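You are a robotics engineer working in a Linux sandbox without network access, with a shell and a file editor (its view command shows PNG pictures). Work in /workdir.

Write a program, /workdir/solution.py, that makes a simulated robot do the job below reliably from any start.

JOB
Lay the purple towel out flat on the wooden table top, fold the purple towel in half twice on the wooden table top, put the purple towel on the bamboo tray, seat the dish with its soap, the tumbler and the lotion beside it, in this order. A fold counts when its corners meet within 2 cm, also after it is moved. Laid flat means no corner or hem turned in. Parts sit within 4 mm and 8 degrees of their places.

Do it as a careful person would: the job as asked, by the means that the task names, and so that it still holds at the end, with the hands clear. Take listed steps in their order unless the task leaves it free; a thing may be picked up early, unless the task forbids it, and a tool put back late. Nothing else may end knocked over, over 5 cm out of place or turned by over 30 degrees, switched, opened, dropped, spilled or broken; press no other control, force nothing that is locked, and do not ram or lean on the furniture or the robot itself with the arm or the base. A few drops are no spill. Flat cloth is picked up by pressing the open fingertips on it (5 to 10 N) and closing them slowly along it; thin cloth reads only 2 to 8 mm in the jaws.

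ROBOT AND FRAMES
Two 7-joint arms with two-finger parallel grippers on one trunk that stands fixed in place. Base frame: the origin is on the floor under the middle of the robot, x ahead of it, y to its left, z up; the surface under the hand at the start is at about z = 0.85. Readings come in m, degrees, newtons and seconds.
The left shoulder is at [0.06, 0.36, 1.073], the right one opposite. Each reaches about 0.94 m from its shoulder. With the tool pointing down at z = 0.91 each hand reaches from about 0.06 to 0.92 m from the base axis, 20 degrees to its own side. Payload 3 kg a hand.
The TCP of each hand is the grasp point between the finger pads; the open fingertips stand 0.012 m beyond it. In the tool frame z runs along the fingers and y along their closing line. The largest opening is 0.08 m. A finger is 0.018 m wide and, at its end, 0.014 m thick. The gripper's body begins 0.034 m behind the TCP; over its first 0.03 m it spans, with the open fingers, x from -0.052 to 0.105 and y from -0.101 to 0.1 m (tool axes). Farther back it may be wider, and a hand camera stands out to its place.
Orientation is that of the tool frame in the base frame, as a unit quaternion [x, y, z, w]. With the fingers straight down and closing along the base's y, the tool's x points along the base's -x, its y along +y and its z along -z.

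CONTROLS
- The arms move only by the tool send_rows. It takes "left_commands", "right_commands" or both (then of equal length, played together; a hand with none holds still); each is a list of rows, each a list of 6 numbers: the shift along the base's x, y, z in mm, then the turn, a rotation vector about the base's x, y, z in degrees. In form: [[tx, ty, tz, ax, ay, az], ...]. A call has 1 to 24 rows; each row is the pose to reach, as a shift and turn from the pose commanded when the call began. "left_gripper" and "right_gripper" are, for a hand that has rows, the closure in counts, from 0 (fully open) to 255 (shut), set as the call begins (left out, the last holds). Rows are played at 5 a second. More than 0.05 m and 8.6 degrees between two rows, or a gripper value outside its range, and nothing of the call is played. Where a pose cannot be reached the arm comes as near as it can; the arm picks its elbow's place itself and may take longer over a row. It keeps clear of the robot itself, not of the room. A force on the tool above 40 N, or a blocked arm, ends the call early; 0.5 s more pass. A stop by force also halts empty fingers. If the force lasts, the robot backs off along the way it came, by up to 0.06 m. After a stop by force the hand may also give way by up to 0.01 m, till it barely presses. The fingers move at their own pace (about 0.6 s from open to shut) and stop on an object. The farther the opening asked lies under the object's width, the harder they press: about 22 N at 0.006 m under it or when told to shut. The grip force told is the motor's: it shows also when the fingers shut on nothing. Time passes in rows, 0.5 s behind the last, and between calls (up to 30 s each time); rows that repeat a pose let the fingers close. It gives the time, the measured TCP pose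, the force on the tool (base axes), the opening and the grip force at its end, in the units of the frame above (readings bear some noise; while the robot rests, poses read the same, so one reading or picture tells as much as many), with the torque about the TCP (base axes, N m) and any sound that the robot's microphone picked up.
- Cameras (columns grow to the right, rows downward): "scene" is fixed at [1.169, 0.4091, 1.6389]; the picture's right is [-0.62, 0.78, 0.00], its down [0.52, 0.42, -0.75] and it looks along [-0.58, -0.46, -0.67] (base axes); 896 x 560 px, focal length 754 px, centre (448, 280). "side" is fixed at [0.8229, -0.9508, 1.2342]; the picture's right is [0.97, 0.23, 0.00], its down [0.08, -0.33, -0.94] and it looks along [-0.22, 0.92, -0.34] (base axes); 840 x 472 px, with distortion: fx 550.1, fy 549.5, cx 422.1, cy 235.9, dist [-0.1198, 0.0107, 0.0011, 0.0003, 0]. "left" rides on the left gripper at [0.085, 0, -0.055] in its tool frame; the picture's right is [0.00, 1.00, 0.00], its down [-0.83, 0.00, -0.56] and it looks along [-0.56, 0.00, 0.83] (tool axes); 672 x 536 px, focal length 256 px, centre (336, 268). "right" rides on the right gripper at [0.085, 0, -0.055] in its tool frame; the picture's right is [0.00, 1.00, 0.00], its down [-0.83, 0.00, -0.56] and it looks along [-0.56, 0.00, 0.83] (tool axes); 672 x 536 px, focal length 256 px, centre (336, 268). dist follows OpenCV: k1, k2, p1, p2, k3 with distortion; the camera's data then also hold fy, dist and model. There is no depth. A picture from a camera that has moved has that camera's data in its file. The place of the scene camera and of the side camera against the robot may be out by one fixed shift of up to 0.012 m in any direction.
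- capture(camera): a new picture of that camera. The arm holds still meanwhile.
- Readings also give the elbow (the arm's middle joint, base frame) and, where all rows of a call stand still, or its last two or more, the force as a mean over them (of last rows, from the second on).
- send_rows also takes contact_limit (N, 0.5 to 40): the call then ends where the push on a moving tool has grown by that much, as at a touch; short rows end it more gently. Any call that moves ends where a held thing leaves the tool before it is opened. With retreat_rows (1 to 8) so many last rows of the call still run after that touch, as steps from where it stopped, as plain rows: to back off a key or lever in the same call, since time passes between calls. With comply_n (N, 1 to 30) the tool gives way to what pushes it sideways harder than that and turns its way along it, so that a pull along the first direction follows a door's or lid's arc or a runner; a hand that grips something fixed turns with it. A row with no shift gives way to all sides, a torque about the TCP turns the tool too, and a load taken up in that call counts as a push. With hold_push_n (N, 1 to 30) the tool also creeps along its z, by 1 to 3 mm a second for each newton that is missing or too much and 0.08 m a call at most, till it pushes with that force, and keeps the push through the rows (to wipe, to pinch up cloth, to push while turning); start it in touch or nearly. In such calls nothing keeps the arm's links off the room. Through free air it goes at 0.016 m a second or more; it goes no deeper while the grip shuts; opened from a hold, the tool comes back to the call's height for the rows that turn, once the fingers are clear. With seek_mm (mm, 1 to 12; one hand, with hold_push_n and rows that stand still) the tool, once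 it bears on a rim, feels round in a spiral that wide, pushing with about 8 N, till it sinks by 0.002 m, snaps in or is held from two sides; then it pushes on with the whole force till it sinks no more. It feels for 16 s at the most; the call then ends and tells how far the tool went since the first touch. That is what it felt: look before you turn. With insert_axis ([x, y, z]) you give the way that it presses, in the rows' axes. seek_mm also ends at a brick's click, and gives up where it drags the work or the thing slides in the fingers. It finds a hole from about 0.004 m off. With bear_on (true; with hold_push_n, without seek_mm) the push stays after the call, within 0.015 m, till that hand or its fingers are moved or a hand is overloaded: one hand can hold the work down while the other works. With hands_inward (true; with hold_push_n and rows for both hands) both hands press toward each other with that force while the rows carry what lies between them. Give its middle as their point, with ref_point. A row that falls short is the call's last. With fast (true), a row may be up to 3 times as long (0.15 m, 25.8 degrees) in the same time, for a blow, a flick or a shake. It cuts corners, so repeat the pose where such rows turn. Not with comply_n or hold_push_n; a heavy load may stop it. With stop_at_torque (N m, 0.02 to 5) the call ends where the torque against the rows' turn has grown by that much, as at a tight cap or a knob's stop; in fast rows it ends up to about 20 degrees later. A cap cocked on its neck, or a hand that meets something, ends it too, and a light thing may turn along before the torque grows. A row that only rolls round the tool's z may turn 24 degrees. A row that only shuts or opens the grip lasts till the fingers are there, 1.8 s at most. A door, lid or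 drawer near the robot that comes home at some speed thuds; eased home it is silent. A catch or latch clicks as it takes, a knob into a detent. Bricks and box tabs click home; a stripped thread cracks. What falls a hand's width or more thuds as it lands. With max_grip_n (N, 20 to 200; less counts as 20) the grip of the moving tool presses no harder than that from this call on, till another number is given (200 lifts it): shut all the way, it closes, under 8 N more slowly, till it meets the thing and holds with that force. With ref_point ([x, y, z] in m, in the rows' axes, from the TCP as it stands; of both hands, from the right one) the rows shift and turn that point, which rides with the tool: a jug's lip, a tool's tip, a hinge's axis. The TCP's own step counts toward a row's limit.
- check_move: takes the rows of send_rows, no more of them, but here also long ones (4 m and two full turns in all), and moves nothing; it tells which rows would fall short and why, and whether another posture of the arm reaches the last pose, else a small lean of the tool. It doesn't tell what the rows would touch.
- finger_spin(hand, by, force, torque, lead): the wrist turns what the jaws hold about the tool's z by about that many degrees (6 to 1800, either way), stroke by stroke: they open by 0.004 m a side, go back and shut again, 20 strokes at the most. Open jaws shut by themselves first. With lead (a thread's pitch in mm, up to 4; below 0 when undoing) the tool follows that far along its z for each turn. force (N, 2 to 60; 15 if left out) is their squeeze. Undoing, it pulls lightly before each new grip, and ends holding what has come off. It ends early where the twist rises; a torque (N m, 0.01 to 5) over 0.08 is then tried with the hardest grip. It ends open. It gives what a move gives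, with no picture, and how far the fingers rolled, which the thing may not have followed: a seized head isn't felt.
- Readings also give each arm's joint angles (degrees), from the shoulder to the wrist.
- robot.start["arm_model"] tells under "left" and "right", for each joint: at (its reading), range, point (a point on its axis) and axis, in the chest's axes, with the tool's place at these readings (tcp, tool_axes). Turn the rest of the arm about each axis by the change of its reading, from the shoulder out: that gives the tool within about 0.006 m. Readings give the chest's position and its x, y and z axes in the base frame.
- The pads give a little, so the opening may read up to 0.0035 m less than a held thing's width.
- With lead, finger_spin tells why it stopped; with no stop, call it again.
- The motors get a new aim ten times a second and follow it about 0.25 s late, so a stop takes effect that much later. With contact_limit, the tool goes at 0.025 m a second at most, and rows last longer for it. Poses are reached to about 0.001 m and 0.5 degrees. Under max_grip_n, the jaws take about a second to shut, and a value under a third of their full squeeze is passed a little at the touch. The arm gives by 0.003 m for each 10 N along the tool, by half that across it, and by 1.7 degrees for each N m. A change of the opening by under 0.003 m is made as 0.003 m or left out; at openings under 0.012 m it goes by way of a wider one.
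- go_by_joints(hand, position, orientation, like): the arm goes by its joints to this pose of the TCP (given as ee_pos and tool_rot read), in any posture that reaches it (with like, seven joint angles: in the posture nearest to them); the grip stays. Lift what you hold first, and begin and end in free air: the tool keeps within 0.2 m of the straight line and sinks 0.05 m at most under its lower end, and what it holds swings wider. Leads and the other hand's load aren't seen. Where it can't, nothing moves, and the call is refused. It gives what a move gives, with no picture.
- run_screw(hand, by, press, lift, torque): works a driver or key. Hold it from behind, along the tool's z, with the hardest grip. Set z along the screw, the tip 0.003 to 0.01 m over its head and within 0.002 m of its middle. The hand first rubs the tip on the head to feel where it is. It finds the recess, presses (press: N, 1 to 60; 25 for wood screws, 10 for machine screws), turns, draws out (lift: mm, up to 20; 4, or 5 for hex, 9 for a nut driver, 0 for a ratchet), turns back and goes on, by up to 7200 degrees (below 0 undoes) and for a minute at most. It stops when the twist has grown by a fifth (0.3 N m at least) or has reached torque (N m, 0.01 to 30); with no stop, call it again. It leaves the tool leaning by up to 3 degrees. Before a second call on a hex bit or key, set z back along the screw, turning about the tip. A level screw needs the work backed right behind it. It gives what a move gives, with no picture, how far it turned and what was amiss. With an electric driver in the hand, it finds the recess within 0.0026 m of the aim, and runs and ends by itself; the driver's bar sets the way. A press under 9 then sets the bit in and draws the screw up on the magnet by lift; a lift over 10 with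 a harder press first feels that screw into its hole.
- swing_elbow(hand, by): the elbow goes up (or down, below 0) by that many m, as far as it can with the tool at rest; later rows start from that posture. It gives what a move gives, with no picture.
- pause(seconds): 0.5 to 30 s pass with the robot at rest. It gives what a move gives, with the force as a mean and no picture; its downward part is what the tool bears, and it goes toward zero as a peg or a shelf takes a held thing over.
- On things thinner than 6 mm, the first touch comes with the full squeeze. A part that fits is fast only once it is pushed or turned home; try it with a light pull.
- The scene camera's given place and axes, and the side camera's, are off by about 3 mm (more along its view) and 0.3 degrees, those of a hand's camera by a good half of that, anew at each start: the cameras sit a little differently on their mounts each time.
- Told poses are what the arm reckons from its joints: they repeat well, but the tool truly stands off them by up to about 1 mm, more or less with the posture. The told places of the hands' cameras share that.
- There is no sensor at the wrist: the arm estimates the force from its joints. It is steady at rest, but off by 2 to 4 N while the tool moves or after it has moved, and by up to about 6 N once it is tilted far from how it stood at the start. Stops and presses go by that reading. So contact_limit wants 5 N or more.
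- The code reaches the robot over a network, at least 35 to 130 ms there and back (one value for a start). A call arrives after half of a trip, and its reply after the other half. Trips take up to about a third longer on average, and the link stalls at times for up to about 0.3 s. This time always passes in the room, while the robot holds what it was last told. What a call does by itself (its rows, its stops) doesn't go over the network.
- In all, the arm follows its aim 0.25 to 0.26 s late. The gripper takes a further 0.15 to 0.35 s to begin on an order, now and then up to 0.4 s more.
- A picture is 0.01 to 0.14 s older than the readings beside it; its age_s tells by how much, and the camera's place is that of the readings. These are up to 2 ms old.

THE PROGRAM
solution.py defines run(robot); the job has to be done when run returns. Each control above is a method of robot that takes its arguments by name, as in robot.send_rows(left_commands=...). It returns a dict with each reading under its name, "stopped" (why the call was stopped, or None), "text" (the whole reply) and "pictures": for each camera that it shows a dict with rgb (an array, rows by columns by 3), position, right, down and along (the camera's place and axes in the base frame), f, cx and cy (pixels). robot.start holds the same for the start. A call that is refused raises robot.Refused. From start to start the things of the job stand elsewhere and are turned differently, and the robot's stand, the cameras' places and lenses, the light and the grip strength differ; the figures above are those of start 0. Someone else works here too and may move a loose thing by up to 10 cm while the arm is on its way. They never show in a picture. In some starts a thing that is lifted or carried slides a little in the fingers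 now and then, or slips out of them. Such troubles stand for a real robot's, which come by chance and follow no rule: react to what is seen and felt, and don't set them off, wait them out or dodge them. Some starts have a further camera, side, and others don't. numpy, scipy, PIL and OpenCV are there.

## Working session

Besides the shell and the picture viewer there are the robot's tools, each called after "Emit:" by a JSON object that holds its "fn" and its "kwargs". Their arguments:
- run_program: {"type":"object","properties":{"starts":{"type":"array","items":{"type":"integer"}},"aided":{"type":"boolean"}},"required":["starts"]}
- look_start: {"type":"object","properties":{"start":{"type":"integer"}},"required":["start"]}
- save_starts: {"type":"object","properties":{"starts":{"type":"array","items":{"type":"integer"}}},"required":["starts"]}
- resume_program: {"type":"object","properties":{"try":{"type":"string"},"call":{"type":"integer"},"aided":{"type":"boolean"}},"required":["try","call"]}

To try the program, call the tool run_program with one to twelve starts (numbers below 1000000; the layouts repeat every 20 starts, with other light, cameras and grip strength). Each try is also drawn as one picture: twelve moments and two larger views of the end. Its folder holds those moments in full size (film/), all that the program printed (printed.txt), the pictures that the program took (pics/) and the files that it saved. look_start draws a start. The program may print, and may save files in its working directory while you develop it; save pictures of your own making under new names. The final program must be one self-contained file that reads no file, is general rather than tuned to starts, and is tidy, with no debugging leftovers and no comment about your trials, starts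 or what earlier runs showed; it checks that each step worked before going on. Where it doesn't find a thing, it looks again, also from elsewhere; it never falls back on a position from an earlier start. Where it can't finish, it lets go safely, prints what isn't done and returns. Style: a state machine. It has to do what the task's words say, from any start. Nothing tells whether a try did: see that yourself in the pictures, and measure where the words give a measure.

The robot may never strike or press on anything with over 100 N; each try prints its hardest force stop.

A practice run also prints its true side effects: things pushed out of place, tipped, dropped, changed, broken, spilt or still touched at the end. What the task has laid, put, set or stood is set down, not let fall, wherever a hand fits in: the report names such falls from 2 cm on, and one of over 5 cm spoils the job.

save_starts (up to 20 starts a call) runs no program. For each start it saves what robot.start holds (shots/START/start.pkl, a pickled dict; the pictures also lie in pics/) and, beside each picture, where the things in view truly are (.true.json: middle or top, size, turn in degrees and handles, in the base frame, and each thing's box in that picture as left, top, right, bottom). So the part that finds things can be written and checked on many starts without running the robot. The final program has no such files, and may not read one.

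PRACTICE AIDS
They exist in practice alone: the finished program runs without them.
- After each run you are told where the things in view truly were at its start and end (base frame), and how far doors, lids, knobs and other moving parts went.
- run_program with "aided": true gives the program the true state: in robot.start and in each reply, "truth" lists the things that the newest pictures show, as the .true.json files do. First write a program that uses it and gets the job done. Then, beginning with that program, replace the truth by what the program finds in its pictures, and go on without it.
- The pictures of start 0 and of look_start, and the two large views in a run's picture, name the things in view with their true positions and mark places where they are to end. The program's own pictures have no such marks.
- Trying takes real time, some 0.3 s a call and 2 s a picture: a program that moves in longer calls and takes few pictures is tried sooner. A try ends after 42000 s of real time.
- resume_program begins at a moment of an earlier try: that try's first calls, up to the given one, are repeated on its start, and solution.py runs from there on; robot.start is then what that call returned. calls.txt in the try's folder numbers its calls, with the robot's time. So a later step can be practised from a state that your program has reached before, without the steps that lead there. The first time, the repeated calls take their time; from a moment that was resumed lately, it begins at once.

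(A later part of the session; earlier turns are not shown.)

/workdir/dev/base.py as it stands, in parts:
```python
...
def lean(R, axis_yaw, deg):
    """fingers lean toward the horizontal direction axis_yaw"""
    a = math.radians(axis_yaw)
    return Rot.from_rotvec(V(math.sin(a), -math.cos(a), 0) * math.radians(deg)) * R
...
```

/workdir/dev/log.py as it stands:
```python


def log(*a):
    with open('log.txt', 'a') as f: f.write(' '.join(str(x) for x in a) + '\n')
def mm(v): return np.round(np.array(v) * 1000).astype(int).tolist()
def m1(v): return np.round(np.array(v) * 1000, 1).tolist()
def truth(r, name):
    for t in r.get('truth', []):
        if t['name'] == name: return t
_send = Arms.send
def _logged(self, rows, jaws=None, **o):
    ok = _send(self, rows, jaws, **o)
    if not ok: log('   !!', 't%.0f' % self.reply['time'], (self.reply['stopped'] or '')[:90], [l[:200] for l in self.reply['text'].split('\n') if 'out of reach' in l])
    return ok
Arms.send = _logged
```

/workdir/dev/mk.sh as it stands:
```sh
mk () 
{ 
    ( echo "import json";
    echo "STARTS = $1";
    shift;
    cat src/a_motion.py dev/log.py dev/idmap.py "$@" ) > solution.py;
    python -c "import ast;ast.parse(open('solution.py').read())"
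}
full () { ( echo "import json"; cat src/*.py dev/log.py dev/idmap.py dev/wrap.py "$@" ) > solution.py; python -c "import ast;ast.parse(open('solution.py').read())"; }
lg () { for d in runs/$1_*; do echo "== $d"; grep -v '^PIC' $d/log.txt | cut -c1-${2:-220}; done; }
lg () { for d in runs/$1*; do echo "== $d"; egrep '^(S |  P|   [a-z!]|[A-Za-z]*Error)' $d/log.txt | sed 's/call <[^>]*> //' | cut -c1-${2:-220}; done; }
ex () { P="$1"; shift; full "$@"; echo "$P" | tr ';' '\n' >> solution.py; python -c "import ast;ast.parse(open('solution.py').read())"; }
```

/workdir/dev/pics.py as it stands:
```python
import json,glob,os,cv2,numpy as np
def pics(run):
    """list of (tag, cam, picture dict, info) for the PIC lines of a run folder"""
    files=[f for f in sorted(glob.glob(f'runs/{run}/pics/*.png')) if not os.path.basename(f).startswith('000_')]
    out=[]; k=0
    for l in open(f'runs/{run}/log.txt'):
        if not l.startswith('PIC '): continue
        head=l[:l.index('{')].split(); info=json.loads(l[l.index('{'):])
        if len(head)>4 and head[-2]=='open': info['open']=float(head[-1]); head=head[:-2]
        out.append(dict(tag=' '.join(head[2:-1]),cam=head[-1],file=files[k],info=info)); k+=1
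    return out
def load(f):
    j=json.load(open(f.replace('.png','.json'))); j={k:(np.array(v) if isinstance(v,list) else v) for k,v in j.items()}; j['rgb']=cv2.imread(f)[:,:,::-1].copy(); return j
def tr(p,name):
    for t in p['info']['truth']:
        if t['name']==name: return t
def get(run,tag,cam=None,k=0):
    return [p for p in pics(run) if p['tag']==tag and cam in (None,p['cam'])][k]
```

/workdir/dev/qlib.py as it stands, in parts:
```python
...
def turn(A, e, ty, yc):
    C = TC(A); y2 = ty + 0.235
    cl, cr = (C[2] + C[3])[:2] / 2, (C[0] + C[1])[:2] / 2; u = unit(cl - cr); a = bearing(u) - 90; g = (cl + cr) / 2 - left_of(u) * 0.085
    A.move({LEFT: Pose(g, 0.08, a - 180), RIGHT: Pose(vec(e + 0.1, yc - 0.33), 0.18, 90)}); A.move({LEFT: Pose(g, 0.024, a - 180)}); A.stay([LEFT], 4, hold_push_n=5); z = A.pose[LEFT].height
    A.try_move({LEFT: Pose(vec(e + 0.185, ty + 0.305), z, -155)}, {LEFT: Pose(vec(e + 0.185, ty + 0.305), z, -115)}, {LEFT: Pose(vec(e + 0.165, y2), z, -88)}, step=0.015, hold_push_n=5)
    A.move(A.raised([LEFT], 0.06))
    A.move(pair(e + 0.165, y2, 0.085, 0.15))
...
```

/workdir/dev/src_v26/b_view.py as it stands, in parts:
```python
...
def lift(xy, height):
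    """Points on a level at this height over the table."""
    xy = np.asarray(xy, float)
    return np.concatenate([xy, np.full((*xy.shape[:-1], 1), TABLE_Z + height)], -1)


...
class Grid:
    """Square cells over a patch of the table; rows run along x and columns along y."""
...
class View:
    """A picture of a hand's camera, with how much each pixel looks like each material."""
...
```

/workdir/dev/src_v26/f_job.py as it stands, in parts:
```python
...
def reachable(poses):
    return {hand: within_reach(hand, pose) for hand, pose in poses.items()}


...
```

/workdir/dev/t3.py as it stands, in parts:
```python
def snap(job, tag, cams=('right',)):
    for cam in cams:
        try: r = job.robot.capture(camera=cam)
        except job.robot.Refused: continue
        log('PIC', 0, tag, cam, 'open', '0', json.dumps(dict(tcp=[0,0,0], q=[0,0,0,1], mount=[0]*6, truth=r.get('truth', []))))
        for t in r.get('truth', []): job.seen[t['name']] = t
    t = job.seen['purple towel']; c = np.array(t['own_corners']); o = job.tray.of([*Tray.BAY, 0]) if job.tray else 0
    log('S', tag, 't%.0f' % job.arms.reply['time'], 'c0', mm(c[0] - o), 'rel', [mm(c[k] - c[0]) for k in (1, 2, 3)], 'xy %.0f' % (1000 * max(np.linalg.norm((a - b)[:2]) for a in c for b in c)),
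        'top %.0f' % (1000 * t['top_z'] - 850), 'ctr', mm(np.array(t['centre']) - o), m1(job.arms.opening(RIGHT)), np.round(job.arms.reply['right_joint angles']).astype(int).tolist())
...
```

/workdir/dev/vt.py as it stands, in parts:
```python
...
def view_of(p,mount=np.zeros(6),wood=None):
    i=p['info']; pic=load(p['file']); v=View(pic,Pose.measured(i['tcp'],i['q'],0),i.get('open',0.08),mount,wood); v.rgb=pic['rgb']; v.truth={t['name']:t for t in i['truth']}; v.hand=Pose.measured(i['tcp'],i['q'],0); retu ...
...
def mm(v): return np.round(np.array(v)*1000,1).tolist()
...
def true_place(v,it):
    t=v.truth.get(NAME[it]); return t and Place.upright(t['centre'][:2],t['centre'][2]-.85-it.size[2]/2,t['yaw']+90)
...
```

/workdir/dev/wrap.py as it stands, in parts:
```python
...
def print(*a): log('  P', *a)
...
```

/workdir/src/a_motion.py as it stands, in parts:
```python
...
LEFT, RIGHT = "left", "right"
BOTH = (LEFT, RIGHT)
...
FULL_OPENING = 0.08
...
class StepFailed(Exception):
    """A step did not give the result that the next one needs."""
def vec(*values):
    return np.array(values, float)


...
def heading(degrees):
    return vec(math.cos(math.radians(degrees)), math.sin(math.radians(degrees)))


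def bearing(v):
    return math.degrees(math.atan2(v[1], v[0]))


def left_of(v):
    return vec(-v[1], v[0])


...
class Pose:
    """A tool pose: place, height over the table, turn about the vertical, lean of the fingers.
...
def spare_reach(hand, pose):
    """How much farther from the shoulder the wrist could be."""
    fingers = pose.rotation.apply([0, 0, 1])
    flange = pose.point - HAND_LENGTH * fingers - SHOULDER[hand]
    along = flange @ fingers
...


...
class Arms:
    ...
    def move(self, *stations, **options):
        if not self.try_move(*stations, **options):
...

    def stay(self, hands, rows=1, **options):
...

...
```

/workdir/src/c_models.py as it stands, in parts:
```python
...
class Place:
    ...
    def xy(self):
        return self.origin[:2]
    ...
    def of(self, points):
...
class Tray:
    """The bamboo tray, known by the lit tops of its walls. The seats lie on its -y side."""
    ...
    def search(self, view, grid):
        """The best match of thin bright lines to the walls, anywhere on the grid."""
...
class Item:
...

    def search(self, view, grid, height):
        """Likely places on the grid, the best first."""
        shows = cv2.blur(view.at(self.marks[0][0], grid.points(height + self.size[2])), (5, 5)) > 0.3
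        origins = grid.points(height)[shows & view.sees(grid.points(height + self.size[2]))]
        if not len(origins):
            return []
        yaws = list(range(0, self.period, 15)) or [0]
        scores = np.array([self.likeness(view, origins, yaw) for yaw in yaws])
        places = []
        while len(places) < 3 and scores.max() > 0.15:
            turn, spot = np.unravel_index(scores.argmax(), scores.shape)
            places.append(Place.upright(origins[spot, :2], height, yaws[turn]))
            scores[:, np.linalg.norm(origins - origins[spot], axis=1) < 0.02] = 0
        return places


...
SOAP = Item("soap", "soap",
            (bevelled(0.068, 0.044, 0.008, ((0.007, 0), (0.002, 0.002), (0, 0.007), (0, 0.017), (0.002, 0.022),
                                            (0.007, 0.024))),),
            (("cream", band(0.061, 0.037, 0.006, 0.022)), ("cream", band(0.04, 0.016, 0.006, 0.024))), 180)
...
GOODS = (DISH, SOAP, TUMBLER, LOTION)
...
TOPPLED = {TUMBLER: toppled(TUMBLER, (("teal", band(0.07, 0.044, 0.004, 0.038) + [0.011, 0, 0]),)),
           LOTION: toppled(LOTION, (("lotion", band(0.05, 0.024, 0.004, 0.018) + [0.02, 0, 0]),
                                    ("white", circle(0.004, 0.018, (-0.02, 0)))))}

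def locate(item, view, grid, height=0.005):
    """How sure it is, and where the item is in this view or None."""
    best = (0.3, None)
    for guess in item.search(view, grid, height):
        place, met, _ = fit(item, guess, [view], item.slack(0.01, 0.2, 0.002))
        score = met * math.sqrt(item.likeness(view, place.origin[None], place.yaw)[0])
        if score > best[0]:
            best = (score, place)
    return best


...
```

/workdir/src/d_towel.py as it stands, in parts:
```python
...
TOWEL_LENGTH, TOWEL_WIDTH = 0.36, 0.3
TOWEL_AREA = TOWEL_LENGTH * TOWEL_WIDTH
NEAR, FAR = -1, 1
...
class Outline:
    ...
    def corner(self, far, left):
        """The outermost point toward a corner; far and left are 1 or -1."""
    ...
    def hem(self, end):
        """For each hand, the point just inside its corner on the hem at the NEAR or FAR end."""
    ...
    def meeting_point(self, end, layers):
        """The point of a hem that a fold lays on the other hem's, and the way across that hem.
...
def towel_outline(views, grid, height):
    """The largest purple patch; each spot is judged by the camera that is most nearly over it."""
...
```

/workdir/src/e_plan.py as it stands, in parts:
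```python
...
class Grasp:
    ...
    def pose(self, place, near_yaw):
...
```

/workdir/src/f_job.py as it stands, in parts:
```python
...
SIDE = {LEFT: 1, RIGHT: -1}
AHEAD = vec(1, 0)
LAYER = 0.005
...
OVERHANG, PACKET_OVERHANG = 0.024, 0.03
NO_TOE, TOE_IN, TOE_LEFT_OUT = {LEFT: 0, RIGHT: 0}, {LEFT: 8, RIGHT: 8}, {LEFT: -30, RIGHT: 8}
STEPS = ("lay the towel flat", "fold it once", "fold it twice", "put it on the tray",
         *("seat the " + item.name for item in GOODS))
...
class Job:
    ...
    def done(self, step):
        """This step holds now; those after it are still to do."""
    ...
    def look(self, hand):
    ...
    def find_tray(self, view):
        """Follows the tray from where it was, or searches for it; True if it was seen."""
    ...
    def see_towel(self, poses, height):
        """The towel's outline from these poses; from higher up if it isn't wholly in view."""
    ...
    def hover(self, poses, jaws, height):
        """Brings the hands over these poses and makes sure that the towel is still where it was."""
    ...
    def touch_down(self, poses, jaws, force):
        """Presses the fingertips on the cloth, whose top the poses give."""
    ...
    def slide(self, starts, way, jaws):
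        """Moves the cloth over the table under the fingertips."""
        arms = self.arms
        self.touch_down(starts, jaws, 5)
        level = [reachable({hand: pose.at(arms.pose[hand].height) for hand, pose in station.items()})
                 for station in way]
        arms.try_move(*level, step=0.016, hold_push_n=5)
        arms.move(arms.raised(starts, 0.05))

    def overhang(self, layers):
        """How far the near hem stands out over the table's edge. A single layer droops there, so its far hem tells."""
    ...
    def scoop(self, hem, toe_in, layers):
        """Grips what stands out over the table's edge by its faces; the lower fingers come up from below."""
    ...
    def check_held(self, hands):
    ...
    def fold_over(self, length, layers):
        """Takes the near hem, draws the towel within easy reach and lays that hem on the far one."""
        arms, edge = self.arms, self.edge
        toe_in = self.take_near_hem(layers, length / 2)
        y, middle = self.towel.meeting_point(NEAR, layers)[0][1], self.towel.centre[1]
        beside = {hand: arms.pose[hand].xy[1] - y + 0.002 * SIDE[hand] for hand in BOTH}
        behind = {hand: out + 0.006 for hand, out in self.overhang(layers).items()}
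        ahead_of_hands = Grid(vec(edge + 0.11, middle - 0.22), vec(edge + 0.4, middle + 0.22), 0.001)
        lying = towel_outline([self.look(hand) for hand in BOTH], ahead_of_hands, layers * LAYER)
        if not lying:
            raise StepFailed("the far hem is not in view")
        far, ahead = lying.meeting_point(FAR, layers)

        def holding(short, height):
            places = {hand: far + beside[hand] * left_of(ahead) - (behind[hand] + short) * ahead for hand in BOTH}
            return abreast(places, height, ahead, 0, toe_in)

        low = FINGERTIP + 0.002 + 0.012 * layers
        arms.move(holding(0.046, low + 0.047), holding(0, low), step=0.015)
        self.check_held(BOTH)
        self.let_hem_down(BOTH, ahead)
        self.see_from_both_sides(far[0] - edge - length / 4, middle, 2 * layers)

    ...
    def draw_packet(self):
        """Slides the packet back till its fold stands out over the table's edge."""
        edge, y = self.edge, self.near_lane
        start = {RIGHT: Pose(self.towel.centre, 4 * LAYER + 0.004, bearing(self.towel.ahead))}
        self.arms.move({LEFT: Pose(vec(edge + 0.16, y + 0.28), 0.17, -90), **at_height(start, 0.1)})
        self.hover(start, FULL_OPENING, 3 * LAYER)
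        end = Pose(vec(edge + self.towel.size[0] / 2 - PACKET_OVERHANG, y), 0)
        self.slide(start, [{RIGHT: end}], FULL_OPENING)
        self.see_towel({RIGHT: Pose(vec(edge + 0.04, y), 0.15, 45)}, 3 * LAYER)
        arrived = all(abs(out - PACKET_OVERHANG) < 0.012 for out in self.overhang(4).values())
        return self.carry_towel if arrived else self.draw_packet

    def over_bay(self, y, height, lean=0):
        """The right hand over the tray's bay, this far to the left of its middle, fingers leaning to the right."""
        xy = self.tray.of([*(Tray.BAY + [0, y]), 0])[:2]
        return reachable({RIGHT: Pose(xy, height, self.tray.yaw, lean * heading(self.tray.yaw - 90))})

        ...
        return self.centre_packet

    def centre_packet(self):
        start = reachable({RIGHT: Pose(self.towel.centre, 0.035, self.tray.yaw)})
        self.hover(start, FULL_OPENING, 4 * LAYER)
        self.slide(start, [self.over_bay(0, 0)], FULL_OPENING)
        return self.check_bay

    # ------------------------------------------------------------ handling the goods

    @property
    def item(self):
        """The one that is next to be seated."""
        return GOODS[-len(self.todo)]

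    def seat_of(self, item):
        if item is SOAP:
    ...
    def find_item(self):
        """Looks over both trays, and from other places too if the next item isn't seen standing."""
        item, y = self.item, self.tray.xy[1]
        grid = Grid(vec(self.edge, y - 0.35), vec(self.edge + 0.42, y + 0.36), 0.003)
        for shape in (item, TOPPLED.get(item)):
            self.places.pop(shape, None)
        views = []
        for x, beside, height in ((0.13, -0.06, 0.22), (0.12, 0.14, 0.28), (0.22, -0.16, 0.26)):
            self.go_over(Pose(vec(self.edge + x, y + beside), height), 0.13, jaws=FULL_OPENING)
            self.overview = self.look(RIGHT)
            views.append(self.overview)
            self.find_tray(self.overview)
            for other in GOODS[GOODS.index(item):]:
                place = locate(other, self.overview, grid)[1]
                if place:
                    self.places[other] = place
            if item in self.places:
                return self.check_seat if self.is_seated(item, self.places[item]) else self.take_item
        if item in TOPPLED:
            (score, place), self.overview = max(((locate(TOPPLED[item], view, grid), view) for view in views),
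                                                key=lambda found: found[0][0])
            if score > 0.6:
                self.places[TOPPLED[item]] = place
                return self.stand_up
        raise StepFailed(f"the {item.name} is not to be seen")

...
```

View /workdir/runs/029_start0/film.png

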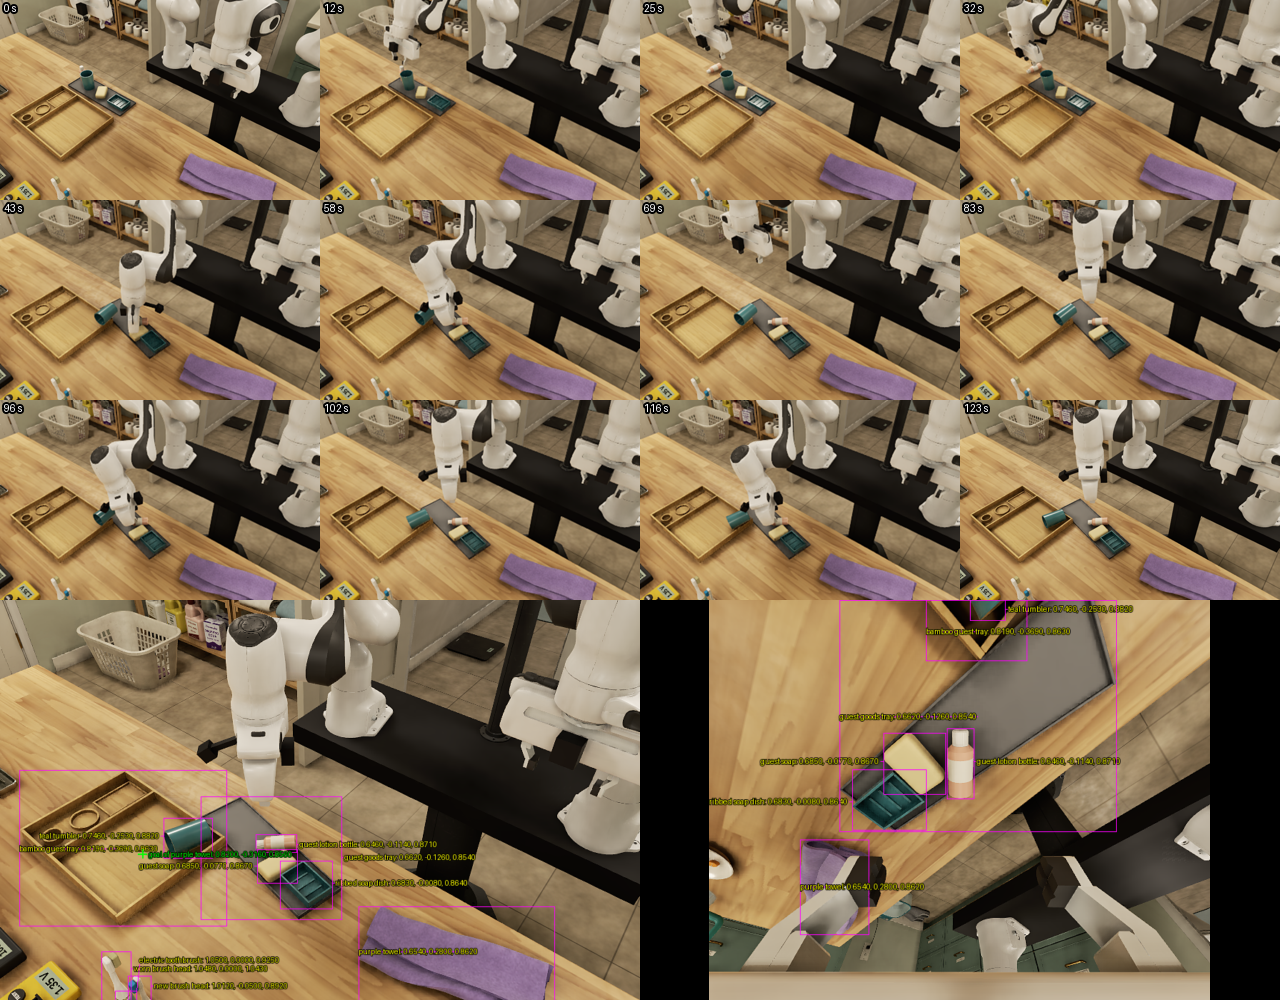

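```bash
cd /workdir && cat dev/t_lie.py; cat dev/vt.py; python dev/t_lie.py 029_start5 4 16; python dev/t_lie.py 029_start0 10 20;  grep -v '^PIC' runs/029_start8/log.txt | cut -c1-20,110-260
```

```text
import sys; sys.path.insert(0,'dev')
from vt import *
import time
run=sys.argv[1]; P=pics(run); wood=view_of(P[0]).wood; ims=[]
for p in P[int(sys.argv[2]):int(sys.argv[3])]:
    if p['cam']!='right': continue
    v=view_of(p,np.array(p['info']['mount']),wood); t=v.truth.get('bamboo guest tray')
    if not t: continue
    x,y=t['centre'][:2]; g=Grid(vec(x-.29,y-.35),vec(x+.13,y+.36),.003); o=[]
    for it in (TUMBLER,LOTION):
        t0=time.time(); s1,p1=locate(it,v,g); s2,p2=locate(TOPPLED[it],v,g); tt=v.truth.get(NAME[it])
        o.append('%s h%s stand %.2f lie %.2f %s'%(it.name,tt and round((tt['centre'][2]-.85)*1e3),s1,s2,p2 and tt and (mm(p2.of([.011,0,it.size[0]/2])-tt['centre']),round(p2.yaw))))
        if p2 and it is LOTION and len(ims)<3:
            im=draw(v,TOPPLED[it],p2,z=4); c=(v.project(p2.origin)*4).astype(int); ims.append(cv2.getRectSubPix(im,(380,380),(float(c[0]),float(c[1]))))
    print(p['tag'],' | '.join(o),'%.1fs'%(time.time()-t0))
if ims: cv2.imwrite('/tmp/s.png',np.hstack(ims))
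import sys,json,glob,pickle; sys.path.insert(0,'/workdir/dev')
from pics import *; from mont import mont
for _f in sorted(glob.glob('/workdir/src/[a-f]_*.py')): exec(compile(open(_f).read(),_f,'exec'))
def view_of(p,mount=np.zeros(6),wood=None):
    i=p['info']; pic=load(p['file']); v=View(pic,Pose.measured(i['tcp'],i['q'],0),i.get('open',0.08),mount,wood); v.rgb=pic['rgb']; v.truth={t['name']:t for t in i['truth']}; v.hand=Pose.measured(i['tcp'],i['q'],0); return v
def start_view(s,h):
    st=pickle.load(open(f'/workdir/shots/{s}/start.pkl','rb')); v=View(st['pictures'][h],Pose.measured(st[h+'_ee_pos'],st[h+'_tool_rot'],0),0.08,np.zeros(6),None); v.rgb=st['pictures'][h]['rgb']; v.truth={}
    for f in glob.glob(f'/workdir/shots/{s}/pics/*.true.json'):
        j=json.load(open(f))
        for t in (j if isinstance(j,list) else j.get('things',[])): v.truth[t['name']]=t
    return v
SHOTS=sorted(int(d.split('/')[-1]) for d in glob.glob('/workdir/shots/*'))
def mm(v): return np.round(np.array(v)*1000,1).tolist()
def draw(v,shape,place,col=(0,0,255),z=1,im=None):
    if im is None: im=cv2.resize(v.rgb[:,:,::-1],None,fx=z,fy=z,interpolation=cv2.INTER_CUBIC)
    P,_=shape.outline(place,v)
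    for q in v.project(place.of(P)): cv2.circle(im,(int((q[0]*z-.5)*16),int((q[1]*z-.5)*16)),12,col,-1,cv2.LINE_AA,4)
    return im
NAME={DISH:'ribbed soap dish',SOAP:'guest soap',TUMBLER:'teal tumbler',LOTION:'guest lotion bottle'}
def true_place(v,it):
    t=v.truth.get(NAME[it]); return t and Place.upright(t['centre'][:2],t['centre'][2]-.85-it.size[2]/2,t['yaw']+90)
MOUNT={0:[-1.1,0.2,3.3,1.1,0.7,-1.0],2:[0.9,2.0,-2.9,-1.8,4.1,0.5],5:[-0.1,0.3,-1.3,-1.3,-2.4,-1.6],8:[-1.5,0.1,1.2,-3.8,3.3,-0.8],12:[-0.8,0.5,-2.9,-1.1,-2.5,-0.5],13:[-0.2,0.6,3.9,-2.3,-0.9,1.1],17:[-1.4,-1.0,-0.3,1.1,-2.8,2.1],18:[0.5,0.8,-2.3,-2.3,0.9,0.8]}
find_item tumbler h44 stand 0.92 lie 0.61 ([-16.2, 163.3, -7.4], 98) | lotion h44 stand 0.71 lie 0.39 ([288.6, -178.2, -22.8], 178) 0.2s
take_item tumbler h44 stand 0.52 lie 0.30 None | lotion h44 stand 0.73 lie 0.30 None 0.1s
find_item tumbler h26 stand 0.34 lie 0.58 ([-17.7, 319.6, 10.7], 98) | lotion h44 stand 0.78 lie 0.41 ([292.2, -192.1, -24.1], -94) 0.1s
take_item tumbler h26 stand 0.30 lie 0.42 ([-20.7, 331.2, 2.7], -91) | lotion h44 stand 0.30 lie 0.30 None 0.0s
find_item tumbler h26 stand 0.34 lie 0.62 ([-17.2, 319.0, 10.4], 98) | lotion h44 stand 0.77 lie 0.43 ([291.9, -192.5, -24.2], -94) 0.2s
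take_item tumbler h26 stand 0.30 lie 0.43 ([-20.7, 331.5, 3.2], -90) | lotion h44 stand 0.30 lie 0.30 None 0.0s
find_item tumbler h26 stand 0.33 lie 0.59 ([-17.0, 318.9, 10.5], 98) | lotion h44 stand 0.77 lie 0.40 ([292.6, -192.5, -24.2], -95) 0.2s
find_item tumbler h26 stand 0.30 lie 0.53 ([-19.7, 350.8, 8.4], 97) | lotion h44 stand 0.75 lie 0.50 ([4.4, -26.4, -24.0], 103) 0.1s
find_item tumbler h26 stand 0.30 lie 0.53 ([-1.9, 3.5, 7.4], -120) | lotion h44 stand 0.71 lie 0.36 ([322.9, -200.3, -23.0], -95) 0.1s
find_item tumbler h26 stand 0.36 lie 0.61 ([-17.4, 319.5, 10.6], 98) | lotion h44 stand 0.76 lie 0.45 ([293.0, -192.7, -25.1], -89) 0.2s
take_item tumbler h26 stand 0.30 lie 0.48 ([-18.9, 334.4, 0.4], -90) | lotion h44 stand 0.30 lie 0.30 None 0.0s
find_item tumbler h26 stand 0.35 lie 0.61 ([-17.4, 319.5, 10.2], 98) | lotion h44 stand 0.79 lie 0.41 ([292.3, -192.8, -24.5], -92) 0.1s
find_item tumbler h51 stand 0.30 lie 0.30 ([27.8, 25.8, -20.8], 23) | lotion h21 stand 0.30 lie 0.30 None 0.1s
find_item tumbler h51 stand 0.30 lie 0.67 ([14.2, 0.8, -18.4], -174) | lotion h21 stand 0.30 lie 0.77 ([-0.5, -0.9, 1.0], 131) 0.2s
find_item tumbler h51 stand 0.30 lie 0.30 None | lotion h21 stand 0.30 lie 0.43 ([254.9, -596.1, 1.5], 5) 0.1s
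stand_up tumbler h51 stand 0.30 lie 0.30 None | lotion h21 stand 0.30 lie 0.67 ([0.6, -1.2, 1.4], 131) 0.2s
find_item tumbler h51 stand 0.30 lie 0.30 ([28.8, 26.4, -21.3], 25) | lotion h21 stand 0.30 lie 0.36 ([260.9, -597.9, 0.3], 177) 0.1s
find_item tumbler h51 stand 0.30 lie 0.66 ([14.1, 0.5, -18.3], -174) | lotion h21 stand 0.30 lie 0.76 ([0.1, -0.9, 0.0], 130) 0.1s
find_item tumbler h51 stand 0.30 lie 0.30 None | lotion h21 stand 0.30 lie 0.40 ([255.0, -596.2, 1.5], 5) 0.1s
stand_up tumbler h51 stand 0.30 lie 0.30 None | lotion h21 stand 0.30 lie 0.64 ([0.7, -1.2, 1.6], 131) 0.1s
find_item tumbler h51 stand 0.30 lie 0.40 ([20.6, 17.9, -16.7], -9) | lotion h21 stand 0.30 lie 0.46 ([287.0, -616.1, -3.0], -81) 0.1s
find_item tumbler h51 stand 0.30 lie 0.45 ([-39.0, 190.0, -16.3], -105) | lotion h21 stand 0.30 lie 0.78 ([-0.3, -1.3, 0.5], 130) 0.1s
start 8
S survey ok t0-8 c0 6 top 34 open 0.31 sides [107, 287, 107, 287] J [3, -21, 3, 126, 1, 75, 6] [4, 13, 7, 109, -2, 58, -78]
S find_item ok t8-1144.0] y-90 | lotion [-172.0, -138.0, 44.0] y152 J [3, -21, 3, 126, 1, 75, 6] [5, -8, 4, 128, 1, 60, 9]
   grasp lotion h 0.
S take_item ok t11-1 44.0] y-90 | lotion [-172.0, -138.0, 44.0] y152 J [3, -21, 3, 126, 1, 75, 6] [4, 4, -3, 140, 0, 36, -60]
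S find_item ok t28-3 44.0] y-90 | lotion [-165.0, -217.0, 15.0] y-123 J [3, -21, 3, 126, 1, 75, 6] [-4, 5, 2, 106, 0, 68, -2]
   grasp toppled lot
S stand_up FAIL t36-, 44.0] y-90 | lotion [-122.0, -245.0, 15.0] y-123 J [3, -21, 3, 126, 1, 75, 6] [-7, 4, -2, 140, 0, 36, 24]
  P stand_up: the to
S find_item ok t43-4 44.0] y-90 | lotion [-122.0, -245.0, 15.0] y-123 J [3, -21, 3, 126, 1, 75, 6] [-3, 5, 1, 106, 0, 69, -2]
   grasp toppled lot
   !! t66 stopped in
S stand_up ok t49-6944.0] y-90 | lotion [-122.0, -245.0, 15.0] y-123 J [3, -21, 3, 126, 1, 75, 6] [12, 22, 29, 106, -13, 55, -84]
S find_item ok t69-7 44.0] y-90 | lotion [-165.0, 260.0, 15.0] y40 J [3, -21, 3, 126, 1, 75, 6] [-9, 5, 7, 106, -1, 69, -2]
S stand_up FAIL t77-, 44.0] y-90 | lotion [-165.0, 260.0, 15.0] y40 J [3, -21, 3, 126, 1, 75, 6] [5, 29, 32, 108, 7, 47, -96]
  P stand_up: the to
S find_item ok t85-9 44.0] y-90 | lotion [-165.0, 260.0, 15.0] y40 J [3, -21, 3, 126, 1, 75, 6] [-8, 5, 6, 107, 0, 68, -1]
   !! t111 stopped i
S stand_up ok t94-11 44.0] y-90 | lotion [-165.0, 260.0, 15.0] y40 J [3, -21, 3, 126, 1, 75, 6] [24, 19, 21, 104, -8, 59, -81]
S find_item ok t116-0, 44.0] y-90 | lotion [-160.0, 249.0, 39.0] y54 J [3, -21, 3, 126, 1, 75, 6] [15, 0, 15, 109, 0, 71, 30]
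   grasp lotion h 0.
S take_item ok t121-0, 44.0] y-90 | lotion [-160.0, 249.0, 39.0] y54 J [3, -21, 3, 126, 1, 75, 6] [20, 27, 20, 108, -12, 47, -14]
   held lotion met 0
   !! t137 stopped i
S put_item ok t129-1, 44.0] y-90 | lotion [89.0, -108.0, 67.0] y54 J [3, -21, 3, 126, 1, 75, 6] [-5, 42, 10, 70, -7, 68, -54]
S check_seat ok t139.0, 44.0] y-90 | lotion [89.0, -109.0, 45.0] y54 J [3, -21, 3, 126, 1, 75, 6] [-1, 47, 10, 61, -8, 73, -52]
S review ok t141-14344.0] y-90 | lotion [89.0, -109.0, 45.0] y54 J [3, -21, 3, 126, 1, 75, 6] [6, 16, 4, 101, -2, 63, 11]
S find_item ok t143-0, 44.0] y-90 | lotion [89.0, -109.0, 45.0] y54 J [3, -21, 3, 126, 1, 75, 6] [5, -8, 4, 128, 1, 60, 9]
   grasp soap h 0.02
S take_item ok t144-0, 44.0] y-90 | lotion [89.0, -109.0, 45.0] y54 J [3, -21, 3, 126, 1, 75, 6] [12, 21, 9, 118, -11, 71, -8]
   held soap met 0.9
S put_item ok t151-1.0, 44.0] y-90 | lotion [89.0, -109.0, 45.0] y54 J [3, -21, 3, 126, 1, 75, 6] [2, 32, 1, 85, 1, 94, 2]
S check_seat ok t16074.0, 44.0] y-90 | lotion [89.0, -109.0, 45.0] y54 J [3, -21, 3, 126, 1, 75, 6] [2, 19, 1, 106, 0, 55, 3]
S find_item ok t162-4.0, 44.0] y-90 | lotion [89.0, -109.0, 45.0] y54 J [3, -21, 3, 126, 1, 75, 6] [6, -8, 4, 128, 1, 59, 8]
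   grasp tumbler h 0
S take_item ok t163-4.0, 44.0] y-90 | lotion [89.0, -109.0, 45.0] y54 J [3, -21, 3, 126, 1, 75, 6] [7, 0, 1, 145, 0, 36, -22]
   held tumbler met 
   !! t176 stopped i
S put_item ok t170-10, 59.0] y-89 | lotion [89.0, -109.0, 45.0] y54 J [3, -21, 3, 126, 1, 75, 6] [3, 27, 0, 95, 0, 58, -28]
S check_seat ok t1788.0, 45.0] y-89 | lotion [89.0, -109.0, 45.0] y54 J [3, -21, 3, 126, 1, 75, 6] [4, 33, 0, 83, 0, 63, -26]
  P Not done: seat t
```

```bash
cd /workdir && cat > dev/t_sc.py <<'E'
import sys; sys.path.insert(0,'dev')
from vt import *
import collections
R=collections.defaultdict(list)
for d in sorted(glob.glob('runs/'+sys.argv[1]+'*')):
    run=d.split('/')[-1]; P=pics(run); wood=view_of(P[0]).wood
    for p in P:
        if p['cam']!='right' or not p['tag'].startswith(sys.argv[2]): continue
        v=view_of(p,np.array(p['info']['mount']),wood); t=v.truth.get('bamboo guest tray')
        if not t or v.hand.height<.19: continue
        x,y=t['centre'][:2]; g=Grid(vec(x-.29,y-.35),vec(x+.13,y+.36),.003)
        for it in GOODS:
            tp=true_place(v,it); s,pl=locate(it,v,g)
            if tp is None or tp.xy[0]>x-.13: continue
            R[it.name].append((round(s,2),pl and round(1000*np.linalg.norm(pl.xy-tp.xy))))
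for k,v in R.items(): print(k,len(v),sorted(v)[:14],'bad',[a for a in v if a[1] is None or a[1]>8])
E
grep -h '^PIC' runs/026_start104/log.txt | cut -d' ' -f3 | uniq -c | tr '\n' ' '; python dev/t_sc.py 026 ''
```

```text
      4 survey       4 bring_towel       2 spread_towel       2 check_flat       8 fold_once       3 turn_strip       4 fold_twice       1 swing_packet       2 carry_towel       1 check_bay       4 seat_dish       4 seat_soap       4 seat_tumbler       4 seat_lotion       1 review dish 31 [(np.float64(0.77), 1), (np.float64(0.81), 2), (np.float64(0.84), 2), (np.float64(0.85), 2), (np.float64(0.86), 1), (np.float64(0.89), 1), (np.float64(0.91), 1), (np.float64(0.91), 1), (np.float64(0.91), 1), (np.float64(0.92), 1), (np.float64(0.92), 1), (np.float64(0.92), 1), (np.float64(0.92), 1), (np.float64(0.92), 1)] bad []
soap 40 [(np.float64(0.72), 3), (np.float64(0.92), 2), (np.float64(0.93), 2), (np.float64(0.98), 0), (np.float64(0.98), 1), (np.float64(0.98), 2), (np.float64(0.99), 1), (np.float64(0.99), 1), (np.float64(0.99), 1), (np.float64(0.99), 1), (np.float64(0.99), 1), (np.float64(0.99), 1), (np.float64(0.99), 2), (np.float64(0.99), 2)] bad []
tumbler 49 [(np.float64(0.64), 3), (np.float64(0.82), 1), (np.float64(0.83), 1), (np.float64(0.83), 1), (np.float64(0.84), 1), (np.float64(0.84), 2), (np.float64(0.85), 0), (np.float64(0.85), 1), (np.float64(0.85), 1), (np.float64(0.85), 1), (np.float64(0.86), 1), (np.float64(0.86), 2), (np.float64(0.86), 3), (np.float64(0.87), 2)] bad []
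lotion 67 [(0.3, None), (0.3, None), (0.3, None), (0.3, None), (0.3, None), (0.3, None), (0.3, None), (0.3, None), (0.3, None), (0.3, None), (0.3, None), (0.3, None), (np.float64(0.39), 2), (np.float64(0.46), 1)] bad [(0.3, None), (0.3, None), (0.3, None), (0.3, None), (0.3, None), (0.3, None), (0.3, None), (0.3, None), (0.3, None), (0.3, None), (0.3, None), (0.3, None)]
```

```bash
cd /workdir && sed -i 's/R\[it.name\].append((round(s,2),pl and round(1000\*np.linalg.norm(pl.xy-tp.xy))))/R[it.name].append((round(float(s),2),pl and round(1000*np.linalg.norm(pl.xy-tp.xy)),run[9:],p["tag"][5:],os.path.basename(p["file"])[:3],round(tp.height*1000)))/; s/sorted(v)\[:14\].*$/sorted(v)[:22] if k=="lotion" else "")/' dev/t_sc.py && python dev/t_sc.py 026 ''
```

```text
dish 31 
soap 40 
tumbler 49 
lotion 67 [(0.3, None, '107', 'lotion', '197', -21), (0.3, None, '107', 'lotion', '199', -21), (0.3, None, '107', 'lotion', '202', -21), (0.3, None, '107', 'lotion', '206', -21), (0.3, None, '107', 'lotion', '208', -21), (0.3, None, '107', 'lotion', '210', -21), (0.3, None, '107', 'lotion', '214', -21), (0.3, None, '107', 'lotion', '216', -21), (0.3, None, '107', 'lotion', '219', -21), (0.3, None, '107', 'lotion', '223', -21), (0.3, None, '107', 'lotion', '225', -21), (0.3, None, '107', 'lotion', '227', -21), (0.39, 2, '107', 'y', '002', 5), (0.46, 1, '107', 'lotion', '186', 5), (0.46, 2, '107', 'y', '005', 5), (0.48, 3, '102', 'y', '002', 5), (0.51, 0, '107', 'dish', '135', 5), (0.51, 1, '107', 'soap', '152', 5), (0.53, 1, '105', 'y', '005', 5), (0.54, 1, '107', 'tumbler', '169', 5), (0.56, 1, '102', 'y', '005', 5), (0.57, 3, '101', 'y', '005', 5)]
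```

```bash
cd /workdir && cat > dev/t_f2.py <<'E'
import sys; sys.path.insert(0,'dev')
from vt import *
for d in sorted(glob.glob('runs/029*')+glob.glob('runs/026*')):
    run=d.split('/')[-1]; P=pics(run); n=0; at=None
    for l in open(d+'/log.txt'):
        if l.startswith('PIC '):
            n+=1; tag=l.split()[2]
        if l.startswith('   scoop') and tag in('turn_strip','fold_twice') and at is None: at=n
    if at is None: continue
    wood={h:view_of([p for p in P if p['cam']==h][0]).wood for h in BOTH}
    V=lambda p:view_of(p,np.array(p['info']['mount']),wood[p['cam']])
    vs=[V(p) for p in P[at-2:at]]; t=[v.truth for v in vs]; t={**t[0],**t[1]}
    tr0=tr(P[0],'bamboo guest tray'); edge=tr0['centre'][0]-.29
    c=np.array(t['purple towel']['own_corners']); mid=c[:,1].mean()+.09
    o=towel_outline(vs,Grid(vec(edge-.1,mid-.25),vec(edge+.4,mid+.25),.001),.01)
    near=c[c[:,0].argsort()[:2]]; near=near[near[:,2].argsort()]
    b=o.border; side=lambda x:b[abs(b[:,0]-edge-x)<.004,1].min()
    r=o.corner(-1,-1)
    s='%s near bottom/top z%s x%s | corner %s | side %s'%(run[4:],mm(near[:,2]-.85),mm(near[:,0]-edge),mm(r[1]-near[:,1]),mm([side(x)-near[:,1].min() for x in (0,.015,.03,.06)]))
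    vs=[V(p) for p in P[at:at+2]]; t={**vs[0].truth,**vs[1].truth}
    if 'purple towel' in t:
        c=np.array(t['purple towel']['own_corners']); far=c[c[:,0].argsort()[2:]]; far=far[far[:,2].argsort()]
        o=towel_outline(vs,Grid(vec(edge+.11,mid-.22),vec(edge+.4,mid+.22),.001),.01)
        if o: f,ah=o.meeting_point(1,2); s+=' | far %s ah %.0f'%(np.round(mm(f-far[:,:2])).astype(int).tolist(),bearing(ah))
    print(s.replace('.0',''))
E
python dev/t_f2.py
```

```text
Traceback (most recent call last):
  File "/workdir/dev/t_f2.py", line 13, in <module>
    tr0=tr(P[0],'bamboo guest tray'); edge=tr0['centre'][0]-.29
                                           ~~~^^^^^^^^^^
TypeError: 'NoneType' object is not subscriptable
```

```bash
cd /workdir && sed -i "s/tr0=tr(P\[0\],'bamboo guest tray')/tr0=[tr(p,'bamboo guest tray') for p in P if tr(p,'bamboo guest tray')][0]/" dev/t_f2.py && python dev/t_f2.py
```

```text
start100 near bottom/top z[4, 10] x[-18, -16] | corner [-3.3, -5.3] | side [-3.7, 0.3, 0.3, -0.7] | far [[-1, -1], [6, -7]] ah 7
start101 near bottom/top z[1, 7] x[-22, -17] | corner [-2.5, -0.5] | side [-2, -0, -1, -4] | far [[-2, 0], [2, -6]] ah 3
start102 near bottom/top z[6, 11] x[-16, -9] | corner [-3.5, -5.5] | side [-4.5, -0.5, 1.5, 2.5] | far [[-3, -2], [8, -12]] ah 5
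start103 near bottom/top z[-2, 4] x[-21, -21] | corner [-3.3, -6.2] | side [-4.2, -0.2, -1.2, -3.2] | far [[-1, -1], [4, -4]] ah 4
start104 near bottom/top z[0, 8] x[-21, -17] | corner [-3.3, -2.3] | side [-2.5, 0.5, -0.5, -2.5] | far [[0, 1], [3, -4]] ah 3
start105 near bottom/top z[-3, 4] x[-24, -21] | corner [-4, -2] | side [-2, 0, -1, -4] | far [[-2, 0], [4, -4]] ah 4
start107 near bottom/top z[-4, 5] x[-22, -19] | corner [-3.7, -0.7] | side [-2.2, 3.8, 3.8, 0.8] | far [[0, 1], [4, -2]] ah 2
start113 near bottom/top z[2, 8] x[-20, -17] | corner [-2.2, -2.2] | side [-3.2, -0.2, -0.2, -0.2] | far [[-3, -2], [7, 4]] ah 3
start117 near bottom/top z[-7, 1] x[-21, -20] | corner [-7.2, -19.2] | side [-6.2, 1.8, 4.8, 6.8] | far [[-3, -1], [2, 4]] ah 2
start1 near bottom/top z[1, 8] x[-23, -18] | corner [-3, -1] | side [-1, -0, -1, -4] | far [[0, 0], [-2, -8]] ah 1
start12 near bottom/top z[-3, 2] x[-22, -23] | corner [-4, -0] | side [1.5, 4.5, 4.5, 2.5] | far [[-1, 0], [4, 4]] ah 2
start13 near bottom/top z[-5, 0] x[-24, -25] | corner [-3.2, -5.2] | side [-4.7, -0.7, -1.7, -3.7] | far [[1, 1], [2, 2]] ah 2
start14 near bottom/top z[3, 5] x[-18, -24] | corner [-2.5, -9.5] | side [-4, 1, 1, -1] | far [[-4, 0], [5, 4]] ah 0
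start18 near bottom/top z[-4, 2] x[-25, -24] | corner [-0.5, -1.5] | side [-3.5, -2.5, -3.5, -6.5] | far [[2, 0], [3, 0]] ah -0
start3 near bottom/top z[-7, 4] x[-23, -25] | corner [-5.1, -14.1] | side [-2.7, 3.3, 4.3, 7.3] | far [[0, 3], [2, 3]] ah -0
start6 near bottom/top z[0, 6] x[-21, -21] | corner [-0.5, -0.5] | side [-3, -1, -2, -4] | far [[-2, -3], [-1, -6]] ah 3
```

```bash
cd /workdir && python - <<'E'
import re
p='src/f_job.py'; s=open(p).read()
def rep(a,b,n=1):
    global s
    assert s.count(a)>=1,(a,s.count(a)); assert n is None or s.count(a)==n,(a,s.count(a))
    s=s.replace(a,b)
rep('''NO_TOE, TOE_IN,''','''# For one and two layers: what a fold's aim allows, ahead and to the left, for the droop of the hem at the edge.
ALLOWANCE = {1: vec(-0.006, 0.002), 2: vec(-0.001, -0.007)}
# The hand's way into the bay and out of it: distance past the middle, height, lean.
INTO_BAY = ((-0.14, 0.185, 10), (-0.13, 0.15, 25), (-0.07, 0.135, 40), (-0.02, 0.1, 42), (0.02, 0.072, 42),
            (0.035, 0.066, 42))
OUT_OF_BAY = ((0.06, 0.09, 42), (0.07, 0.13, 20))
NO_TOE, TOE_IN,''')
rep('''        beside = {hand: arms.pose[hand].xy[1] - y + 0.002 * SIDE[hand] for hand in BOTH}
        behind = {hand: out + 0.006 for hand, out in self.overhang(layers).items()}
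''','''        offsets = {hand: vec(-out, arms.pose[hand].xy[1] - y) + ALLOWANCE[layers]
                   for hand, out in self.overhang(layers).items()}
''')
rep('''            places = {hand: far + beside[hand] * left_of(ahead) - (behind[hand] + short) * ahead for hand in BOTH}
''','''            places = {hand: far + (along - short) * ahead + beside * left_of(ahead)
                      for hand, (along, beside) in offsets.items()}
''')
rep('''        self.touch_down(starts, jaws, 5)
''','''        self.touch_down(starts, jaws, 7)
''')
rep('step=0.016, hold_push_n=5)','step=0.016, hold_push_n=7)')
rep('4 * LAYER + 0.004, bearing','4 * LAYER, bearing')
a=s.index('    def over_bay('); b=s.index('    # ------------------------------------------------------------ handling the goods')
s=s[:a]+'''    def over_bay(self, past_middle, height, lean=0, way=1):
        """The right hand on its way across the bay, to the left (1) or the right (-1), with its fingers trailing."""
        xy = self.tray.of([*(Tray.BAY + [0, way * past_middle]), 0])[:2]
        return Pose(xy, height, self.tray.yaw + 90 - 90 * way, way * lean * heading(self.tray.yaw - 90))

    def carry_towel(self):
        """Takes the packet by its fold and draws it into the bay over a wall, which combs its layers together."""
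        arms, edge = self.arms, self.edge
        way = 1 if spare_reach(RIGHT, self.over_bay(*INTO_BAY[-1])) > -0.005 else -1

        def stations(path):
            return [reachable({RIGHT: self.over_bay(*step, way)}) for step in path]

        x, y = np.mean(list(self.towel.hem(NEAR).values()), axis=0)
        self.scoop({RIGHT: vec(x, y)}, NO_TOE, 4)
        arms.move({RIGHT: Pose(vec(edge + 0.03, y), 0.08, 90, 30 * AHEAD)},
                  {RIGHT: Pose(vec(edge + 0.09, y), 0.18, 90)}, step=0.02)
        arms.move(reachable({RIGHT: Pose(vec(edge + 0.23, y - 0.06), 0.185, 90 - 50 * way)}), stations(INTO_BAY)[0],
                  step=0.03)
        self.check_held([RIGHT])
        self.find_tray(self.look(RIGHT))
        arms.move(*stations(INTO_BAY[1:]), step=0.015)
        arms.stay([RIGHT], jaws=0.06)
        arms.move(*stations(OUT_OF_BAY), step=0.02)
        return self.check_bay

    def check_bay(self):
        view, = self.see_towel({RIGHT: self.over_bay(0, 0.17)}, 4 * LAYER)
        self.find_tray(view)
        if np.any(abs(np.sort(self.towel.size) - [TOWEL_WIDTH / 2, TOWEL_LENGTH / 2]) > 0.05):
            self.todo = STEPS
            raise StepFailed("the folds have come apart")
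        local = self.tray.turn.inv().apply(lift(self.towel.border, 0) - self.tray.origin)[:, :2] - Tray.BAY
        off_centre = np.linalg.norm(local.min(axis=0) + local.max(axis=0)) / 2
        if np.all(abs(local) < Tray.BAY_SIZE / 2 + 0.01) and off_centre < 0.02:
            self.done("put it on the tray")
            return self.find_item
        return self.centre_packet

    def centre_packet(self):
        start = reachable({RIGHT: Pose(self.towel.centre, Tray.FLOOR + 4 * LAYER, self.tray.yaw)})
        self.hover(start, FULL_OPENING, 4 * LAYER)
        self.slide(start, [{RIGHT: self.over_bay(0, 0)}], FULL_OPENING)
        return self.check_bay

'''+s[b:]
rep('''        views = []
        for x, beside''','''        seated = [place.xy for other, place in self.places.items()
                  if item is not SOAP and other in GOODS[:GOODS.index(item)]]
        views = []
        for x, beside''')
rep('locate(other, self.overview, grid)[1]','locate(other, self.overview, grid, seated)[1]')
rep('''            (score, place), self.overview = max(((locate(TOPPLED[item], view, grid), view) for view in views),
                                                key=lambda found: found[0][0])
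            if score > 0.6:''','''            (score, place), self.overview = max(((locate(TOPPLED[item], view, grid, seated), view) for view in views),
                                                key=lambda found: found[0][0])
            if score > 0.5:''')
open(p,'w').write(s)
p='src/c_models.py'; s=open(p).read()
rep('''def locate(item, view, grid, height=0.005):
    """How sure it is, and where the item is in this view or None."""
    best = (0.3, None)
    for guess in item.search(view, grid, height):
''','''def locate(item, view, grid, taken=()):
    """How sure it is, and where the item is in this view or None. Other things stand at the spots that are taken."""
    best = (0.3, None)
    for guess in item.search(view, grid, 0.005, taken):
''')
rep('''    def search(self, view, grid, height):''','''    def search(self, view, grid, height, taken):''')
rep('''        if not len(origins):
            return []
''','''        for xy in taken:
            origins = origins[np.linalg.norm(origins[:, :2] - xy, axis=1) > 0.042]
        if not len(origins):
            return []
''')
open(p,'w').write(s)
E
cat > /tmp/t.py <<'E'
import sys; sys.path.insert(0,'dev')
from vt import *
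for run in ('029_start13','029_start1','029_start12','029_start3','029_start14','029_start6','029_start18','031_start13','032_start13'):
    P=[p for p in pics(run) if p['cam']=='right']; p=P[-1]
    if run[:3]!='029':
        import glob; f=sorted(glob.glob(f'runs/{run}/pics/*right.png'))[-1]; j=load(f)
        v=View(j,Pose(vec(.665,-.2165),.17,180 if run[:3]=='031' else 0),.08,np.zeros(6),None); c=vec(.665,-.2165)
    else: v=view_of(p,np.array(p['info']['mount']),view_of(P[0]).wood); c=np.array(v.truth['bamboo guest tray']['centre'][:2])+[0,.0535]
    o=towel_outline([v],Grid(c-.2,c+.2,.001),.02); l=o.border-c
    print(run,mm(o.size),mm(l.min(0)),mm(l.max(0)),round(o.area/TOWEL_AREA,2))
E
python /tmp/t.py
```

```text
029_start13 [193.3, 160.9] [-98.0, -76.0] [106.0, 91.0] 0.25
029_start1 [195.8, 166.8] [-92.0, -81.0] [112.0, 95.0] 0.27
029_start12 [203.5, 170.9] [-107.0, -86.0] [95.0, 91.0] 0.28
029_start3 [198.4, 169.2] [-94.0, -79.0] [102.0, 93.0] 0.27
029_start14 [201.7, 165.9] [-93.0, -81.0] [112.0, 84.0] 0.28
029_start6 [197.0, 165.0] [-90.0, -80.0] [107.0, 85.0] 0.27
029_start18 [204.0, 165.0] [-92.0, -77.0] [112.0, 88.0] 0.27
031_start13 [186.5, 176.6] [-91.0, -89.0] [95.0, 92.0] 0.26
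032_start13 [193.5, 168.4] [-92.0, -87.0] [105.0, 86.0] 0.27
```

```bash
cd /workdir && python - <<'E'
p='src/f_job.py'; s=open(p).read()
a='''            self.todo = STEPS
            raise StepFailed("the folds have come apart")
'''
b='''            print("the folds have come apart")
            self.todo = STEPS[1:]
            return None
'''
assert a in s; open(p,'w').write(s.replace(a,b))
E
source dev/mk.sh; full; cat dev/idmap.py; python -m pyflakes solution.py 2>&1 | head
```

```text
IDS = {(1.1599, 0.4902, 2.0542, 0.651): 3, (1.1158, 0.1741, 1.684, 0.591): 131, (1.4078, 0.7118, 1.7382, 0.5827): 8, (1.1352, 0.3932, 2.0414, 0.5899): 231, (1.0558, 0.6006, 1.6828, 0.5731): 5, (1.3373, 0.0536, 1.6592, 0.5735): 17, (1.0413, 0.3353, 1.6711, 0.4089): 71, (1.23, 0.5099, 2.0178, 0.5369): 9, (1.0274, 0.3761, 1.6558, 0.3349): 151, (1.17, -0.0119, 1.6773, 0.6463): 2, (1.0373, 0.5074, 1.5282, 0.5781): 11, (1.2421, 0.4654, 1.6037, 0.5741): 25, (1.046, 0.35, 1.7023, 0.6708): 13, (1.0547, 0.4183, 1.6966, 0.5504): 6, (0.8836, 0.3502, 1.7674, 0.5028): 211, (1.1078, 0.5365, 1.5772, 0.5075): 14, (1.0852, 0.2265, 1.757, 0.5961): 19, (0.7081, 0.5312, 1.7111, 0.3343): 171, (1.1298, -0.0944, 1.7124, 0.6367): 51, (1.5422, 0.2473, 1.7043, 0.589): 111, (1.3114, 0.2525, 1.6668, 0.469): 52, (1.323, 0.1595, 1.5081, 0.5105): 7, (1.169, 0.4091, 1.6389, 0.5576): 0, (1.4512, 0.2178, 1.8381, 0.5221): 31, (1.1458, 0.0072, 1.7428, 0.6176): 10, (0.9413, 0.5191, 1.7534, 0.4614): 18, (1.0659, 0.4378, 1.7124, 0.5169): 15, (1.0307, -0.4562, 1.6829, 0.5081): 91, (1.1768, 0.4769, 1.7104, 0.4845): 32, (0.8285, -0.6225, 1.5323, 0.479): 45, (1.2512, 0.1742, 1.7332, 0.5733): 12, (1.0371, 0.5416, 1.6987, 0.5443): 16, (0.8372, -0.6077, 1.6026, 0.5571): 4, (0.3666, -0.6901, 1.52, 0.5688): 1, (1.2238, -0.1554, 1.6057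, 0.5065): 191}
def start_id(robot):
    s = robot.start
    return IDS.get(tuple(round(float(x), 4) for x in list(s['pictures']['scene']['position']) + [s['left_ee_pos'][0]]))
python3.13: No module named pyflakes
```

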